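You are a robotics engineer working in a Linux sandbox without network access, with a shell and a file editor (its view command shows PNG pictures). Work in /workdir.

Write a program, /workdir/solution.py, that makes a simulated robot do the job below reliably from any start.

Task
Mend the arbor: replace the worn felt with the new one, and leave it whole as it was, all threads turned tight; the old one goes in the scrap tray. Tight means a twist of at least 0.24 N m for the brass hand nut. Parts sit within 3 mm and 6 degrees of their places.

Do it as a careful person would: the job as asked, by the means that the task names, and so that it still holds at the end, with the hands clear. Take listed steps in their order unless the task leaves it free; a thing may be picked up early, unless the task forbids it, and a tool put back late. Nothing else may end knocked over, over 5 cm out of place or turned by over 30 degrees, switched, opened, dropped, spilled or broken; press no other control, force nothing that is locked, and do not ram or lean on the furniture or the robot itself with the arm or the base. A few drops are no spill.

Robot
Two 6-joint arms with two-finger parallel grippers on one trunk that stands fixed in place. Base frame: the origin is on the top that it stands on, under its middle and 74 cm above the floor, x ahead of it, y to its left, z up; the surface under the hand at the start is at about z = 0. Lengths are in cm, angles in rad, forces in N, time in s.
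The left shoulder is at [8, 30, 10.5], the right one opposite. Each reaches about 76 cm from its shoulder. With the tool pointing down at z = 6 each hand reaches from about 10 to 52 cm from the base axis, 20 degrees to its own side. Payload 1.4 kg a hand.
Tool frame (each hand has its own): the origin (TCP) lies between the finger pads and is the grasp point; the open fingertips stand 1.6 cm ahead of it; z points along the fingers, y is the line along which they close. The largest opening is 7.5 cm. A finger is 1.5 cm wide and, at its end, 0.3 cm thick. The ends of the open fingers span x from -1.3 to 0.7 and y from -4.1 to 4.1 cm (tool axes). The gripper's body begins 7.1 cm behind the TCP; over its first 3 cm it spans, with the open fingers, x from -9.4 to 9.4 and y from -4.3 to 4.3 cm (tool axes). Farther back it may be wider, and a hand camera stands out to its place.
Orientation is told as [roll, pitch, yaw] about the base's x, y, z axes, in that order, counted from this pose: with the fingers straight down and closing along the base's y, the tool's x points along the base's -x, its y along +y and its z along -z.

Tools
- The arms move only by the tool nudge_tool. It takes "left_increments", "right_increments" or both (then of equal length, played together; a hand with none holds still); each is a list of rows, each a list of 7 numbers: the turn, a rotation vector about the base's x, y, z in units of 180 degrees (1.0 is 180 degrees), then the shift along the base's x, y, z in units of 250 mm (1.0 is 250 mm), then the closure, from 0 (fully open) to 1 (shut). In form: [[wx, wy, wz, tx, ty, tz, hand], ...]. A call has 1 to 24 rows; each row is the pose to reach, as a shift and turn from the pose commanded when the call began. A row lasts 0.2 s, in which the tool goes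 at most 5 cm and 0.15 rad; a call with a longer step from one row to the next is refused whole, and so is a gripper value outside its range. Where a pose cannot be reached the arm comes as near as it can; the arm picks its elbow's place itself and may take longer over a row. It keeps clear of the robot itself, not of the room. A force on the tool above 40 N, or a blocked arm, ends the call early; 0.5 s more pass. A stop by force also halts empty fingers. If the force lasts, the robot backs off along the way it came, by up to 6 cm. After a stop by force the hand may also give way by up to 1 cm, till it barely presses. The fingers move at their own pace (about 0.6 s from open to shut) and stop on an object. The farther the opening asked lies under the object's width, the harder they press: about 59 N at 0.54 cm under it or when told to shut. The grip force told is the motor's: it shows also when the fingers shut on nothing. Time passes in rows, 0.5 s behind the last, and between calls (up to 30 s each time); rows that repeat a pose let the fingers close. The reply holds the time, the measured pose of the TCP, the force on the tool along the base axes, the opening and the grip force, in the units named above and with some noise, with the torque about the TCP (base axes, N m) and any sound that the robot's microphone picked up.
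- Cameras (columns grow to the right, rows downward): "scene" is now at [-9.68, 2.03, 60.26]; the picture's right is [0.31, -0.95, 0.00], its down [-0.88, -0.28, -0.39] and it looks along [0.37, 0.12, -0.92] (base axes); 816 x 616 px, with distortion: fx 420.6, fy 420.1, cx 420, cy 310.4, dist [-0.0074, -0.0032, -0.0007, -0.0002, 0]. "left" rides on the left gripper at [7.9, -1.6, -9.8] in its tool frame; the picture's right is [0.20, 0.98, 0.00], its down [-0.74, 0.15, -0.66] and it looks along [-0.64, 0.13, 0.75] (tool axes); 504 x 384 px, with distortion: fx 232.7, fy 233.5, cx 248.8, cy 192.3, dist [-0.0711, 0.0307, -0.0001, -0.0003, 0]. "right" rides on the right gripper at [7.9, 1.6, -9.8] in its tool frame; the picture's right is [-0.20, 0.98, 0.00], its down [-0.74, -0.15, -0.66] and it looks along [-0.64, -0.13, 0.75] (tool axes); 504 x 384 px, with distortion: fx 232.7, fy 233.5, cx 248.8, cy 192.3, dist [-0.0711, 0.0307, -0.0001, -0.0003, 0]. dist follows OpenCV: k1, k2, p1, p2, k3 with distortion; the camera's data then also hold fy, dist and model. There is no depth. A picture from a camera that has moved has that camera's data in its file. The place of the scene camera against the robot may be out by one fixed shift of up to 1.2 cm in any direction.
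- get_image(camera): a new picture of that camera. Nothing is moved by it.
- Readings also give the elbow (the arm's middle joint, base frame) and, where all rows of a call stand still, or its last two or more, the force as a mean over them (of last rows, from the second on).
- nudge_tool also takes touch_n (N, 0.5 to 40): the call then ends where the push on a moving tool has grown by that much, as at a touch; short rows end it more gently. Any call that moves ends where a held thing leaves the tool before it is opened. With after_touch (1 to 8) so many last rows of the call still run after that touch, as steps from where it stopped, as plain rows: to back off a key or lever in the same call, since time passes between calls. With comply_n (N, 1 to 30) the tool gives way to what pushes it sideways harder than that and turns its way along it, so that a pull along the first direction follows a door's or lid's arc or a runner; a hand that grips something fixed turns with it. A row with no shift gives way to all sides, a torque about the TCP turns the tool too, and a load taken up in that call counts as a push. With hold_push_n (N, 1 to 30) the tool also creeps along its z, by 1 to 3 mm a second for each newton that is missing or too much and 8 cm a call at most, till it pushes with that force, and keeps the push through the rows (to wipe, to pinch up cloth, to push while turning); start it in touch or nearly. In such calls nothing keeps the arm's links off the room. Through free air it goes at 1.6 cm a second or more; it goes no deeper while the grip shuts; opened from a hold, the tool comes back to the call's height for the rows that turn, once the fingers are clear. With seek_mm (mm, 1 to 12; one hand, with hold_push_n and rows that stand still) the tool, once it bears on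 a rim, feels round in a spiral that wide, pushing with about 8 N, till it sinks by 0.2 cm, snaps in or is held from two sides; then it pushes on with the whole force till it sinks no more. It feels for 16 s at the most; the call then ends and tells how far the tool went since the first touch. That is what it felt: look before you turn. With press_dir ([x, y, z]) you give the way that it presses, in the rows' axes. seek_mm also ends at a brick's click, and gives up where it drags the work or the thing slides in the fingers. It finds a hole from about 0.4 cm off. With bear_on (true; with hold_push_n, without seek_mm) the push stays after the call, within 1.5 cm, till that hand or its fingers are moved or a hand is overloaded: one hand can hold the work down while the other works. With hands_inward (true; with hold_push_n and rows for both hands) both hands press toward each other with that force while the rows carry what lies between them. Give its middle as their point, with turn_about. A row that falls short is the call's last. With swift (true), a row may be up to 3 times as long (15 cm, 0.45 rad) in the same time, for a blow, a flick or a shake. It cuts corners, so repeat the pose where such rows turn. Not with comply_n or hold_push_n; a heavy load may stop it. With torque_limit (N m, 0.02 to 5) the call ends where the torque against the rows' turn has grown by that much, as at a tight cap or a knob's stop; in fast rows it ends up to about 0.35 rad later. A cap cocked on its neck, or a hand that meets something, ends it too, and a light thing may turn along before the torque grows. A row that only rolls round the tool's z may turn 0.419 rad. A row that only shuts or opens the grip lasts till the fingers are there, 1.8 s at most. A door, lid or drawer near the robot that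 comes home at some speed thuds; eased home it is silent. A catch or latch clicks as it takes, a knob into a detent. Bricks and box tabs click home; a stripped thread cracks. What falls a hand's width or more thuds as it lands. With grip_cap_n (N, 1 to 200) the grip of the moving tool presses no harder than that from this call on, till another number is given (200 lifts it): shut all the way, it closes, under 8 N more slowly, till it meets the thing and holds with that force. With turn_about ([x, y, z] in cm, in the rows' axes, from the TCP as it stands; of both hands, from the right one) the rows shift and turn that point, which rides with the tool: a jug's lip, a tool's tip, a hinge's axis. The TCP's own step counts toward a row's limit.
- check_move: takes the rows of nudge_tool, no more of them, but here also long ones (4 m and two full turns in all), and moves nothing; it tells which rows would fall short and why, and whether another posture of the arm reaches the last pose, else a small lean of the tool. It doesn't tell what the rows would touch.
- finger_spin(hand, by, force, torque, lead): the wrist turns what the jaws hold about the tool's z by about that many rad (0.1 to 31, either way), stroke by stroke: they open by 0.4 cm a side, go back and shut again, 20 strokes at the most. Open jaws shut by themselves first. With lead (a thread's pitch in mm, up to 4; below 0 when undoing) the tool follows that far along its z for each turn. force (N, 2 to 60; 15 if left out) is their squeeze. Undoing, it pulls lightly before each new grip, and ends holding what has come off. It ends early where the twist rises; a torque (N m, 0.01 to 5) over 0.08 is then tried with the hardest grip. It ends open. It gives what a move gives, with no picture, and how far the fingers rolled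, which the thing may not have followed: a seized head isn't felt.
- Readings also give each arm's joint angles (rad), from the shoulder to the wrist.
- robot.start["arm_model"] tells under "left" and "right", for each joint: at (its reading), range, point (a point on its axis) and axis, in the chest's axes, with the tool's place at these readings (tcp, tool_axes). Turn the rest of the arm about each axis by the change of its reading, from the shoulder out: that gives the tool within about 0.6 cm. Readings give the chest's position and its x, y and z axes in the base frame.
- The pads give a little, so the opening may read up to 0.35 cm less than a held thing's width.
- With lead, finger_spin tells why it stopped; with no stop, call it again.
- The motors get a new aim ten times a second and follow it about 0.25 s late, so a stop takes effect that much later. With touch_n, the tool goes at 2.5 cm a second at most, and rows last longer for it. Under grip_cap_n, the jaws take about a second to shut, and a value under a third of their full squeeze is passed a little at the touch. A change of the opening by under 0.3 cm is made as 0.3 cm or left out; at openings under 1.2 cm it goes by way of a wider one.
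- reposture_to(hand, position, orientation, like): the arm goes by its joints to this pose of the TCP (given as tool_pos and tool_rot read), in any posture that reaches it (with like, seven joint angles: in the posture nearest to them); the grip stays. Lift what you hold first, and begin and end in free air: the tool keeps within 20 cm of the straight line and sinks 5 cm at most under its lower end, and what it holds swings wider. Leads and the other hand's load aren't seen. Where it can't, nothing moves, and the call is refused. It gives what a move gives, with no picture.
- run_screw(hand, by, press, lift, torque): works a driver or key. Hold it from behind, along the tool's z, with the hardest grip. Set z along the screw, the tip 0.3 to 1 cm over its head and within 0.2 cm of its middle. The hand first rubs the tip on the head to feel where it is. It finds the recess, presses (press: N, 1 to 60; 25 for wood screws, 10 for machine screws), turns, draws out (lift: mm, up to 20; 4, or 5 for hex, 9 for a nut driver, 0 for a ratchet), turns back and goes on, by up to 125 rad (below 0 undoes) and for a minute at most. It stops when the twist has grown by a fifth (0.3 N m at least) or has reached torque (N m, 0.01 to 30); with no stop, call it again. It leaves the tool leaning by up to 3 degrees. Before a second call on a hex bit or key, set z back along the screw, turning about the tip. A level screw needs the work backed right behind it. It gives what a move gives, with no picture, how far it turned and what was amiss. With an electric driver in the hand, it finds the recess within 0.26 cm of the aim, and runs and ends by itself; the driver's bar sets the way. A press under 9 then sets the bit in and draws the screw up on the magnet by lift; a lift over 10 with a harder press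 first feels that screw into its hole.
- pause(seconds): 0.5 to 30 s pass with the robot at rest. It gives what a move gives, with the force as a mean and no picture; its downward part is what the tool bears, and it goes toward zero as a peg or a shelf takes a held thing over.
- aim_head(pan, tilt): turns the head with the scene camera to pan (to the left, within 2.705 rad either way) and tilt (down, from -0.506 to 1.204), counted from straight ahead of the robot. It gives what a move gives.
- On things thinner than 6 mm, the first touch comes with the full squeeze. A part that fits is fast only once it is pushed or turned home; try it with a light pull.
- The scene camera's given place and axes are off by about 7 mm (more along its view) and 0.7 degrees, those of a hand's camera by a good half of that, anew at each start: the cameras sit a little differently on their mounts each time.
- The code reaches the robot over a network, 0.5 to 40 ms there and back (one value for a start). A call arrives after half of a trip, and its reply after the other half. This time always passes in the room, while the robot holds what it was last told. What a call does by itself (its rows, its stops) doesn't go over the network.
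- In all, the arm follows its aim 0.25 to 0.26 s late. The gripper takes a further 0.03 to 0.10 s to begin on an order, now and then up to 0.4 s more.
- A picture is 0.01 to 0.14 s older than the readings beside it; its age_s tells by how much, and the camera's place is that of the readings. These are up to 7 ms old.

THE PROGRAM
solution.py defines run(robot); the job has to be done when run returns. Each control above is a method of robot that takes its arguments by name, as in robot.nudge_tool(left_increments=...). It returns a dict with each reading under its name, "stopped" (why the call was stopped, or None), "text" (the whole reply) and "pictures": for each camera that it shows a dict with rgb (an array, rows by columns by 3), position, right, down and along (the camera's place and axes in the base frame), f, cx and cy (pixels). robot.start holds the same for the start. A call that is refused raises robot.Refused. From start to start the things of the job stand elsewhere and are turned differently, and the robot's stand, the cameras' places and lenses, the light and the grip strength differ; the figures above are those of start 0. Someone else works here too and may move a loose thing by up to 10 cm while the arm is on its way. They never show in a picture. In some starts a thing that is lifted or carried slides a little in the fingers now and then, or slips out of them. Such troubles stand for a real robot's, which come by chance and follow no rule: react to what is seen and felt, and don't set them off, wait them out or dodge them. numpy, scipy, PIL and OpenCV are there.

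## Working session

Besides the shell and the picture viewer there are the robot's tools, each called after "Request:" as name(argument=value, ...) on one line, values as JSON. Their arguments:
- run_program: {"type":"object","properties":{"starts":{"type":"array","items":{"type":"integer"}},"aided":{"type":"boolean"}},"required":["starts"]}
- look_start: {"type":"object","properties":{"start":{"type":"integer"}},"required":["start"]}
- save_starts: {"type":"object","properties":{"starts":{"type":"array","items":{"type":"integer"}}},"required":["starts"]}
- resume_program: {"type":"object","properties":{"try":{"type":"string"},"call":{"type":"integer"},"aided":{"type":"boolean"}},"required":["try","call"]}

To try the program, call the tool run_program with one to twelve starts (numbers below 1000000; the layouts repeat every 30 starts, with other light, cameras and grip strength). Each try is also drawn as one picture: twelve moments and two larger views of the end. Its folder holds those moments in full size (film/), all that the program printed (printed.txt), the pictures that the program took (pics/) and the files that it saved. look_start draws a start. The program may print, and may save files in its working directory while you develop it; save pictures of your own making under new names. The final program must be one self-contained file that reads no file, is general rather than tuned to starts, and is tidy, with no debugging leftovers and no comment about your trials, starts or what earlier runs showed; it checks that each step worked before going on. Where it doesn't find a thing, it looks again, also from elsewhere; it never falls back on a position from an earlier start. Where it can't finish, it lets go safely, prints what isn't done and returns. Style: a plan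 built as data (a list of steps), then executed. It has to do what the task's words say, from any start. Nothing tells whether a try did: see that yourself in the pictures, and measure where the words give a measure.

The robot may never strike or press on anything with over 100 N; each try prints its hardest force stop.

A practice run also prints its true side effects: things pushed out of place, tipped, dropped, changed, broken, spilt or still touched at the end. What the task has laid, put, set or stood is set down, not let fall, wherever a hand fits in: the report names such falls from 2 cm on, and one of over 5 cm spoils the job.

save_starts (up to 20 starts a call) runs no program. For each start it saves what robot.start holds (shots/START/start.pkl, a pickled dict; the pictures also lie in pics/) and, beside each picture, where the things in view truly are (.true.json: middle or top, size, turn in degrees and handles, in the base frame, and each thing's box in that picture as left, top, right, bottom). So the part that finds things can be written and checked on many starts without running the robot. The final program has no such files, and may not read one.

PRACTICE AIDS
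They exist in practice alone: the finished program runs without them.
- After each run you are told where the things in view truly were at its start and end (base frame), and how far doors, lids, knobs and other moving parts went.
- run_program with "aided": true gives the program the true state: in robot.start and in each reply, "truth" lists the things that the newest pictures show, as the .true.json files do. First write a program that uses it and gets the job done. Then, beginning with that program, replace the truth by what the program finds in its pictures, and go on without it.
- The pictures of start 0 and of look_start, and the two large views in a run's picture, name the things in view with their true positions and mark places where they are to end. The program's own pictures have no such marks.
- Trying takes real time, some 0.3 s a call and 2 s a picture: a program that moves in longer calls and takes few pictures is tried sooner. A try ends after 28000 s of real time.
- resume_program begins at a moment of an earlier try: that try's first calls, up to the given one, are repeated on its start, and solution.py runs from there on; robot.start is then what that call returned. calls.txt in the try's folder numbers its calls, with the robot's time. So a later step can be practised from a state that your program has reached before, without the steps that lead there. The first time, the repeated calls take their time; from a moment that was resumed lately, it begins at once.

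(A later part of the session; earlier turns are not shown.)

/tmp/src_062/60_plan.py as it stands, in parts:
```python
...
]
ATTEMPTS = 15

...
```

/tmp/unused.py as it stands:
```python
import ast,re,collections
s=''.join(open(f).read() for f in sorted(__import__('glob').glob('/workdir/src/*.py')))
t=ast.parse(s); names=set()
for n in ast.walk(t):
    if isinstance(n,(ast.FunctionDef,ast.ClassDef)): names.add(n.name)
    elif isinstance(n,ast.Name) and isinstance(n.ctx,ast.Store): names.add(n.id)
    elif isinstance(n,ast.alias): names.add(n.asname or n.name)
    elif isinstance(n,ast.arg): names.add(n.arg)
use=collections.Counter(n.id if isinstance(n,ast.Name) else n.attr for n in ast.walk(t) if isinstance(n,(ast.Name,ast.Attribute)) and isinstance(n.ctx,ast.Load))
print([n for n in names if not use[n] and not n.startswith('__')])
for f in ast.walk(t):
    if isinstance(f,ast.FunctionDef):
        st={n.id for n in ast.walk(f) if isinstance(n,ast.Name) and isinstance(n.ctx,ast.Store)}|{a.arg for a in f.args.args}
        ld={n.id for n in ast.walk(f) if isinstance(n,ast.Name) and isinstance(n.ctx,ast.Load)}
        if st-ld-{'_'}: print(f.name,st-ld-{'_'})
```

View /workdir/runs/063_start2025/film.png

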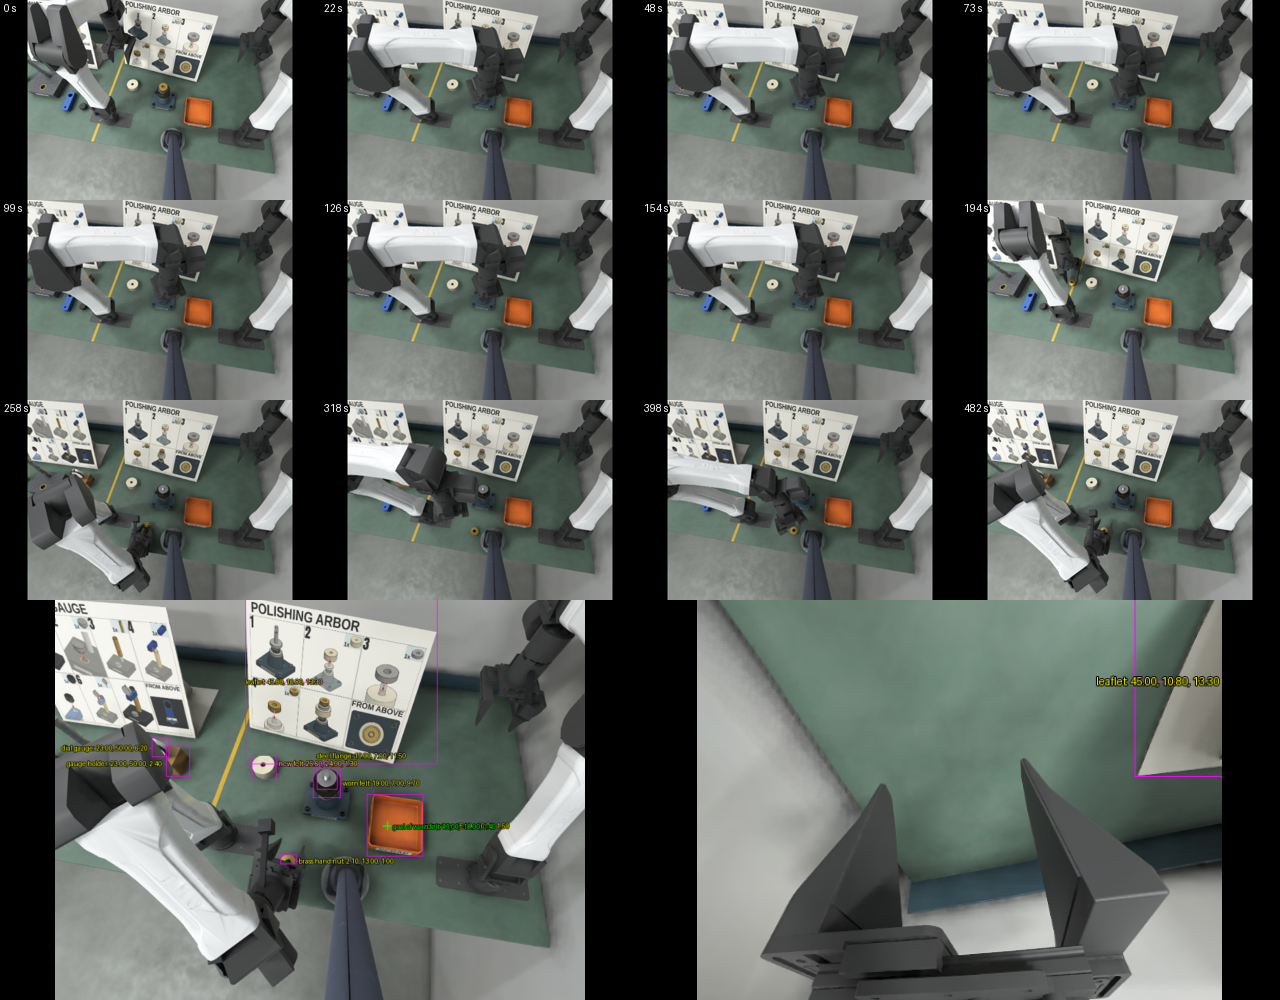

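```bash
cd /workdir && awk '/#251 t409/{f=1} f' runs/063_start2025/trace.txt | grep -v "check left" | cut -c1-170 | head -120
```

```text
   #251 t409 n11 d [-0.17  0.01 -0.96] w-0.01 -> [1.43 8.48 5.58] yaw2.738 F [-0.6, 0.1, 0.5] Mz 0.01 gap 5.32 left hand out of reach, approached as far as the arm can: r
   #252 pic left
   find brass hand nut [2.88 8.58 1.41] axis[-0.  0. -1.] [(0.91, 153), (0.88, 110)] 2
   #253 t410 n11 d [-0.17  0.   -0.88] w-0.00 -> [1.43 8.48 5.58] yaw2.738 F [0.5, -0.1, 0.9] Mz -0.01 gap 5.32 left hand out of reach, approached as far as the arm can: 
  #254 t410 n6 d [-0.09  0.   -3.43] w0.00 -> [1.43 8.48 5.58] yaw2.738 F [0.1, -0.4, 0.9] Mz 0.0 gap 5.32 left hand out of reach, approached as far as the arm can: row 1
  #255 pic left
  find brass hand nut [2.89 8.58 1.41] axis[-0.  0. -1.] [(0.91, 153), (0.88, 110)] 2
  #256 t411 n6 d [-0.19 -0.02 -3.48] w-0.00 -> [1.43 8.48 5.58] yaw2.738 F [0.4, -0.7, 0.7] Mz 0.02 gap 5.32 left hand out of reach, approached as far as the arm can: row
   #257 t413 n1 d [0. 0. 0.] w0.00 -> [1.39 8.49 5.56] yaw2.742 F [-0.5, 0.2, 1.1] Mz -0.03 gap 0.08
   TROUBLE in grip the fingers did not close on the brass hand nut []
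recover . brass hand nut
  #258 t414 n1 d [0. 0. 0.] w0.00 -> [1.44 8.55 5.53] yaw2.744 F [1.5, 0.5, -1.0] Mz -0.03 gap 7.5
  #259 t415 n2 d [0.02 0.02 1.99] w0.00 -> [1.48 8.53 7.39] yaw2.742 F [1.3, -0.4, -1.5] Mz -0.04 gap 7.5
pick_up brass hand nut
  #260 t416 n1 d [0. 0. 0.] w0.00 -> [1.52 8.54 7.43] yaw2.737 F [1.1, 0.8, -0.3] Mz 0.0 gap 5.3
 come_to_pick brass hand nut
  come_above array . array
    #267 t421 n1 d [-0.53  0.14  0.06] w0.06 -> [0.93 8.62 7.54] yaw2.799 F [2.6, 0.6, -0.1] Mz -0.05 gap 5.3
  come_above = .
 come_to_pick = ([ 2.11  8.91  2.65 -1.83  0.7 ],0.80)
   #268 pic left
   find brass hand nut [2.86 8.5  1.24] axis[ 0. -0. -1.] [(0.89, 156), (0.87, 114)] 2
   #269 t422 n14 d [-0.09 -0.07 -3.04] w0.00 -> [0.82 8.52 5.72] yaw2.799 F [-0.8, -0.3, 1.1] Mz 0.0 gap 5.3 left hand out of reach, approached as far as the arm can: row
   #270 pic left
   find brass hand nut [2.94 8.53 1.34] axis[-0. -0. -1.] [(0.87, 156), (0.81, 113)] 2
   #271 t423 n12 d [ 0.11  0.08 -1.14] w0.00 -> [0.9  8.64 4.6 ] yaw2.799 F [-0.2, -0.9, 1.7] Mz -0.03 gap 5.3 left hand out of reach, approached as far as the arm can: r
   #272 pic left
   find brass hand nut [2.94 8.57 1.31] axis[ 0. -0. -1.] [(0.91, 156), (0.85, 112)] 2
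  #273 t425 n4 d [-0.01 -0.04 -2.11] w0.00 -> [0.86 8.56 2.47] yaw2.789 F [-2.4, -0.9, 0.8] Mz 0.08 gap 5.3
  #274 pic left
  find brass hand nut [2.99 8.56 1.26] axis[ 0. -0. -1.] [(0.9, 155), (0.8, 112)] 2
  #275 t426 n1 d [ 0.07  0.03 -0.07] w0.00 -> [0.86 8.58 2.47] yaw2.791 F [-1.2, 0.5, 3.3] Mz 0.0 gap 5.3
   #276 t427 n1 d [0. 0. 0.] w0.00 -> [0.95 8.69 2.52] yaw2.789 F [-1.7, -0.7, 1.9] Mz 0.0 gap 3.5
  #277 t429 n5 d [0.06 0.05 5.02] w0.00 -> [1.04 8.76 7.01] yaw2.798 F [-0.3, 0.1, -2.6] Mz -0.01 gap 3.5
   #278 pic left [('brass', [3.2, 8.8, 5.4], 179)]
  fit_grasp .
  fit_grasp = True
  grasp [-0.67  0.    2.11] tilt[-37.  -0.] [(0.82, 128), (0.83, 127)]
recover . brass hand nut
  #279 t429 n1 d [0.01 0.   0.43] w0.00 -> [1.04 8.75 7.47] yaw2.796 F [0.3, 1.0, -3.6] Mz 0.01 gap 3.5
 come_over array 0.00 array
  come_above array . array
    #281 t436 n22 d [15.85 10.17  0.09] w1.26 -> [16.87 19.03  7.68] yaw-1.951 F [0.1, -1.2, -0.5] Mz -0.02 gap 3.5
  come_above = .
 come_over = [17. 19.  0.]
  #282 pic left [('brass', [16.8, 18.2, 6.5], 101)]
 fit_grasp .
 fit_grasp = True
 set_down [17. 19.  0.]
   #283 t437 n3 d [ 0.42  0.75 -3.71] w-0.00 -> [17.41 19.81  4.  ] yaw-1.955 F [-0.2, 1.5, 1.4] Mz -0.02 gap 3.5
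   #284 t438 n5 d [-0.01  0.09 -1.23] w0.00 -> [17.34 19.87  2.99] yaw-1.948 F [0.5, 0.2, 2.4] Mz -0.03 gap 3.5
    #285 t439 n1 d [0. 0. 0.] w0.00 -> [17.26 19.8   2.97] yaw-1.951 F [0.5, -0.1, 0.0] Mz 0.01 gap 4.9
   #286 t440 n4 d [-0.08  0.02  4.62] w0.00 -> [17.18 19.86  7.42] yaw-1.949 F [-2.0, -1.5, -2.9] Mz 0.03 gap 4.9
   #287 pic left [('brass', [16.5, 19.5, 1.8], 90)]
   find brass hand nut [16.24 19.93  2.08] axis[-0.38 -0.92 -0.02] [(0.89, 163), (0.88, 163), (0.82, 119)] 22
pick_up brass hand nut
  #288 t442 n1 d [0. 0. 0.] w0.00 -> [17.17 19.83  7.47] yaw-1.955 F [-1.3, -0.6, -2.2] Mz 0.0 gap 5.3
 come_to_pick brass hand nut
  come_above array . array
    #290 t448 n24 d [ 0.08 -1.21  2.9 ] w2.25 -> [17.31 18.46 10.48] yaw0.417 F [2.4, -2.1, 2.0] Mz -0.1 gap 5.3
    #291 t449 n7 d [-0.74  0.75 -2.71] w0.78 -> [16.54 19.23  7.74] yaw1.188 F [-1.1, 2.8, -1.9] Mz -0.03 gap 5.3
  come_above = .
 come_to_pick = ([16.18 19.79  2.92  1.93  0.  ],1.45)
   #292 pic left
   find brass hand nut [16.34 19.41  1.91] axis[-0.35 -0.94 -0.  ] [(0.69, 134), (0.68, 134), (0.67, 134)] 20
   #293 t453 n12 d [ 0.04 -0.37 -1.69] w0.00 -> [16.67 18.87  6.03] yaw1.203 F [-0.4, 0.1, 0.4] Mz 0.02 gap 5.3
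   #294 pic left
   find brass hand nut [16.31 19.32  2.2 ] axis[-0.34 -0.94  0.01] [(0.76, 130), (0.75, 129), (0.73, 132)] 20
   #295 t456 n11 d [-0.13 -0.14  0.26] w-0.01 -> [16.5  18.8   6.34] yaw1.187 F [0.5, -0.6, -0.4] Mz -0.01 gap 5.3
   #296 pic left
   find brass hand nut [16.31 19.38  1.97] axis[-0.35 -0.94 -0.01] [(0.8, 130), (0.78, 132), (0.77, 132)] 20
   #297 t459 n11 d [ 0.05  0.05 -0.24] w0.00 -> [16.56 18.79  6.06] yaw1.190 F [-0.8, 0.0, 0.3] Mz -0.01 gap 5.3
   #298 pic left
   find brass hand nut [16.3  19.36  1.97] axis[-0.35 -0.94 -0.01] [(0.74, 131), (0.73, 132), (0.73, 131)] 20
  #299 t461 n6 d [ 0.01 -0.01 -3.07] w0.00 -> [16.58 18.76  3.07] yaw1.194 F [1.1, -2.1, 1.9] Mz 0.0 gap 5.3
  #300 pic left
  find brass hand nut [16.24 19.47  1.83] axis[-0.37 -0.93  0.01] [(0.9, 117), (0.89, 117), (0.87, 117)] 20
  #301 t462 n1 d [-0.06  0.15 -0.23] w-0.00 -> [16.39 18.93  2.73] yaw1.189 F [-2.4, 3.1, -1.2] Mz -0.07 gap 5.3
   #302 t463 n1 d [0. 0. 0.] w0.00 -> [16.44 19.06  2.69] yaw1.194 F [0.8, -0.2, 0.3] Mz 0.05 gap 3.52
  #303 t465 n6 d [-0.07  0.04  5.06] w0.00 -> [16.36 19.12  7.53] yaw1.192 F [0.1, 0.3, -2.4] Mz -0.01 gap 3.52
   #304 pic left [('brass', [16.3, 19.8, 6.6], 90)]
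  fit_grasp .
  fit_grasp = True
  grasp [0.4  0.02 0.84] tilt[57.3 -0. ] [(0.97, 73), (0.97, 73)]
give_up
 recover .
  come_over array 0.00 array
   come_above array . array
     #306 t473 n24 d [-5.17 -1.73  8.16] w3.05 -> [11.27 17.11 15.86] yaw-2.032 F [-1.6, 1.2, -3.2] Mz 0.06 gap 3.52
     #307 t477 n20 d [-8.35 -5.6  -8.38] w-1.12 -> [ 2.8  11.82  7.23] yaw3.096 F [1.8, 0.0, -0.2] Mz -0.04 gap 3.52
   come_above = .
  come_over = [ 4. 12.  0.]
   #308 pic left [('brass', [4.4, 12.3, 6.2], 51)]
  fit_grasp .
  fit_grasp = True
  set_down [ 4. 12.  0.]
    #309 t478 n3 d [-0.43 -0.09 -3.83] w-0.01 -> [ 2.15 11.56  3.54] yaw3.094 F [0.4, 0.6, 1.3] Mz 0.04 gap 3.52
    #310 t480 n5 d [ 0.34  0.2  -1.25] w0.00 -> [ 2.71 11.71  2.69] yaw3.096 F [-0.2, 0.2, 2.2] Mz 0.08 gap 3.52
     #311 t481 n1 d [0. 0. 0.] w0.00 -> [ 2.84 11.71  2.47] yaw3.091 F [-1.8, -0.2, -1.0] Mz 0.04 gap 4.92
    #312 t482 n4 d [0.05 0.05 4.79] w0.00 -> [ 2.96 11.86  7.11] yaw3.089 F [1.0, -0.2, -1.4] Mz -0.02 gap 4.92
    #313 pic left [('brass', [2.1, 13.0, 1.0], 0)]
    find brass hand nut [ 1.79 12.78  1.4 ] axis[ 0. -0.  1.] [(0.91, 110), (0.63, 152)] 2
```

```bash
cd /workdir && cat src/25_find.py && sed -n 1,110p src/10_geometry.py | tail -60
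```

```text
# How a thing that stands level is searched for: points that have its colour and points that have not, its outline,
# the turns and the step to try, and the least support to believe.
Looks = namedtuple('Looks', 'colour inside outside outline yaws step least')
# A way in which a loose part can lie: the tilts to try, how far a fit may stray, and what it takes to believe it.
Attitude = namedtuple('Attitude', 'tilts play least_agreement least_shown')
FLAT = Attitude([0.], spread(0.7, 0.01, height=0.3), 0.95, 0.45)
ON_EDGE = Attitude([np.pi / 2], spread(0.7, 0.02, 0.25, 0.3), 1.1, 0.7)
LEANING = Attitude([0.25, 0.6, 1.], spread(0.7, 0.15, height=0.3), 1.15, 0.7)
BENCH = (-4., 42.), (-24., 41.)  # the work area before the robot, in x and y


def arbor_looks(stack):
    x, y, z = PLATE
    return Looks(BLUE, rectangle(x - 0.6, y - 0.6, z, 6), rectangle(x + 1, y + 1, z / 2, 6), arbor_outline(stack),
                 np.radians(np.arange(-90, 90, 10)), 0.6, 0.55)


TRAY_LOOKS = Looks(ORANGE, rectangle(*(TRAY - [0.6, 0.6, 0]), 8, 0.5), rectangle(*(TRAY + [0.8, 0.8, 0]), 8), tray_outline,
                   np.radians(np.arange(-90, 90, 10)), 0.6, 0.55)
LEAFLET_LOOKS = Looks(PAPER, leaflet_border(-1., 10), leaflet_border(1.2, 10), lambda eye: leaflet_border(),
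                      np.radians(np.arange(-60, 61, 4)), 1., 0.4)


def peaks(places, scores):
    """The numbers of the few best places that lie well apart."""
    scores = scores.copy()
    for _ in range(5):
        if np.any(scores > 0.3):
            best = scores.argmax()
            yield best
            scores[np.linalg.norm(places - places[best], axis=1) < 2.5] = 0


def likely_places(view, looks, area):
    """Level poses in this area of the bench at which the picture has the thing's colour, the best first."""
    places, patches = grid(*area, looks.step), Patches(view, looks.colour)
    scores = np.zeros((len(looks.yaws), len(places)))
    for score, yaw in zip(scores, looks.yaws):
        for sign, points in ((1, looks.inside), (-1, looks.outside)):
            score += sign * patches.share(places[:, None] + upright([0, 0, 0], yaw)(points[:, :3]))
    for best in peaks(places, scores.max(0)):
        yield upright(places[best], looks.yaws[scores[:, best].argmax()]), scores[:, best].max()


def find(view, looks, area):
    """The level pose of a thing in this area of the bench, or None."""
    best, best_score = None, 2 * looks.least
    for guess, score in likely_places(view, looks, area):
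        start = view.slid(looks.outline, guess, 8)[0]
        fit = view.fit(looks.outline, guess, spread(2 * looks.step, 0.01, 0.15, 0.6), start, reaches=(5, 4, 3, 2, 2))
        if fit.support > looks.least and fit.count >= 40 and fit.support + score > best_score:
            best, best_score = levelled(fit.pose), fit.support + score
    return best


def is_free(places, taken):
    return np.all([apart(places, other) > 2 for other in taken], 0)


def blobs(view, part, area, taken):
    """Places at which the picture has a patch of about a part's size, however the part may lie."""
    places = grid(*area, 0.35, part.height / 2)
    places = places[is_free(places, taken) & (apart(places, [0, 0, 0]) > MAST[0][1] + 1) & view.shows(view.pixel(places))]
    if not len(places):
        return places
    ray = unit(places - view.pose.p)
    across = unit(np.cross(ray, view.pose.R[:, 1]))
    facing = np.stack([across, np.cross(ray, across)], 1)
    core, body, beside = (view.share(places[:, None] + circle(0, 0, 0, share * part.radius, 12)[:, :2] @ facing)
                          for share in (0.48, 0.8, 1.35))
    return places[list(peaks(places, (core + body) / 2 - beside))]


def brought_down(part, pose, eye):
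    """The pose, moved along the line of sight until the part rests on the mat."""
    ray = eye - middle_of(part, pose)
    return pose.moved(-ray / ray[2] * rims_of(part, pose)[:, 2].min())


def lay_outline(view, patches, part, place, attitude):
    """Fits for a part that shows at this place and lies in this attitude, any way round and either way up.

    A tilted outline is first laid on the patch of the part's colour, which has fewer edges to mislead it.
    """
    outline, eye, flat = lying_outline(part), view.pose.p, attitude is FLAT
    reach = int(np.clip(0.4 * view.focal[0] * part.radius / np.linalg.norm(place - eye), 5, 14))
    yaws = np.linspace(0, 2 * np.pi, 1 if flat else 12, endpoint=False)
    axes = [rotation(yaw * UP) @ rotation(tilt * SIDEWAYS) for yaw in yaws for tilt in attitude.tilts]
    guesses = [brought_down(part, Pose(place + part.wall / 2 * R[:, 2], R), eye) for R in axes]
    starts = [brought_down(part, (view if flat else patches).slid(outline, guess, reach)[0], eye) for guess in guesses]
    for start in sorted(starts, key=lambda start: -patches.filling(rims_of(part, start)))[:6]:
        middle = middle_of(part, start)
        rough = start if flat else patches.fit(outline, start, attitude.play, None, middle, (8, 6, 4)).pose
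        fit = view.fit(outline, start, attitude.play, rough, middle, (4, 3, 2, 2))
        yield fit
        if part.boss:
            yield view.fit(outline, brought_down(part, turned_over(part, fit.pose), eye), attitude.play, None, middle, (4, 3, 2, 2))


def merit_of(fit, patches, part, attitude):
    """How well a fit agrees with the picture and with the mat under it; 0 if not well enough."""
    rims, facing = rims_of(part, fit.pose), unit(fit.pose.inverse(patches.pose.p))[2]
    face = fit.pose(circle(0, 0, 0 if facing > 0 else -part.wall, 0.75 * part.radius, 16)[:, :3])
    agreement, shown = fit.support + patches.filling(rims), patches.shows(patches.pixel(rims)).mean()
    if fit.support < 0.5 or fit.count < 36 or agreement < attitude.least_agreement or shown < attitude.least_shown:
        return 0
    if not part.boss and (patches.share(face[None])[0] < 0.3 or abs(facing) < 0.3 and attitude is not FLAT):
        return 0  # only its face tells a plain disc from other things
    return agreement + 0.25 * min(0, rims[:, 2].min() + 0.25) + 0.05 * (part.boss > 0 > facing) - 0.05 * (attitude is not FLAT)


def find_part(view, part, area, taken, props, attitudes):
    """The pose of a loose part in this area of the bench, or None. Props are the solids that it could lean on."""
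    patches = Patches(view, part.colour)
    best, best_merit = None, 0
    for attitude, place in product(attitudes, blobs(patches, part, area, taken)):
        if attitude is not FLAT and best and best.support > 0.85:
            break
        if attitude is not LEANING or min(distance(solid, place) for solid in props) < part.radius + 1:
            for fit in lay_outline(view, patches, part, place, attitude):
                merit = merit_of(fit, patches, part, attitude)
                if merit > best_merit and is_free(middle_of(part, fit.pose), taken):
                    best, best_merit = fit, merit
    if not best:
        return None
    pose = brought_down(part, best.pose, view.pose.p) if rims_of(part, best.pose)[:, 2].min() < 0 else best.pose
    return pose if part.boss or pose.R[2, 2] > 0 else turned_over(part, pose)


def apart(a, b):
    return np.linalg.norm((np.asarray(a) - b)[..., :2], axis=-1)


def around(place, reach):
    return tuple((middle - reach, middle + reach) for middle in place[:2])
FINGER_REACH = 1.6  # beyond the tool's origin
FINGER_EDGE = np.array([[-4.39, 0.18, -2.66], [-0.66, -0.04, 1.36], [0.51, 0.01, 1.58],
                        [0.54, 0.28, 1.60], [0.59, 0.74, -1.19], [0.60, 2.51, -5.43]])
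SIDEWAYS, UP = np.eye(3)[1:]
TOOL_DOWN = np.diag([-1., 1., -1.])


class Pose(namedtuple('Pose', 'p R')):
    """A rigid placement: position p and axes R (columns)."""

    def __matmul__(self, other):
        return Pose(self.p + self.R @ other.p, self.R @ other.R)

    def __call__(self, points):
        return np.asarray(points, float) @ self.R.T + self.p

    @property
    def inverse(self):
        return Pose(-self.R.T @ self.p, self.R.T)

    def moved(self, shift, turn=(0, 0, 0), pivot=None):
        pivot = self.p if pivot is None else pivot
        R = rotation(turn)
        return Pose(pivot + R @ (self.p - pivot) + shift, R @ self.R)

    def way_to(self, other):
        return other.p - self.p, Rotation.from_matrix(other.R @ self.R.T).as_rotvec()


def rotation(vector):
    return Rotation.from_rotvec(vector).as_matrix()


def square_up(matrix):
    u, _, vt = np.linalg.svd(matrix)
    return u @ vt


def upright(position, yaw=0.):
    return Pose(np.array(position, float), rotation(yaw * UP))


def pointing_down(yaw, lean=0.):
    """Tool axes for fingers that point down, but for a lean about the line along which they close."""
    return rotation(np.multiply.outer(yaw, UP)) @ TOOL_DOWN @ rotation(np.multiply.outer(lean, SIDEWAYS))


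def tilt_in(axes, direction):
    """How far a direction is tilted, about the tool's y, from pointing back along the fingers."""
    local = direction @ axes
    return np.arctan2(-local[..., 0], -local[..., 2])


def levelled(pose):
    return upright([*pose.p[:2], 0], heading(pose.R[:, 0]))


def heading(vector):
    return np.arctan2(vector[..., 1], vector[..., 0])
```

```bash
cd /workdir && sed -i 's/^ATTEMPTS = 15/ATTEMPTS = 25/' src/60_plan.py && dev/build.sh && grep "^RESUME\|^DROPS\|^ATTEMPTS" solution.py && awk 'length > 132 {print FILENAME": "FNR": "length}' src/*.py; python3 /tmp/unused.py
```

```text
1815 solution.py
ATTEMPTS = 25
RESUME = None
DROPS, DROP_RATE = 2, 0.014
['_', 'run']
mast_outline {'eye'}
tray_outline {'eye'}
likely_places {'score'}
```

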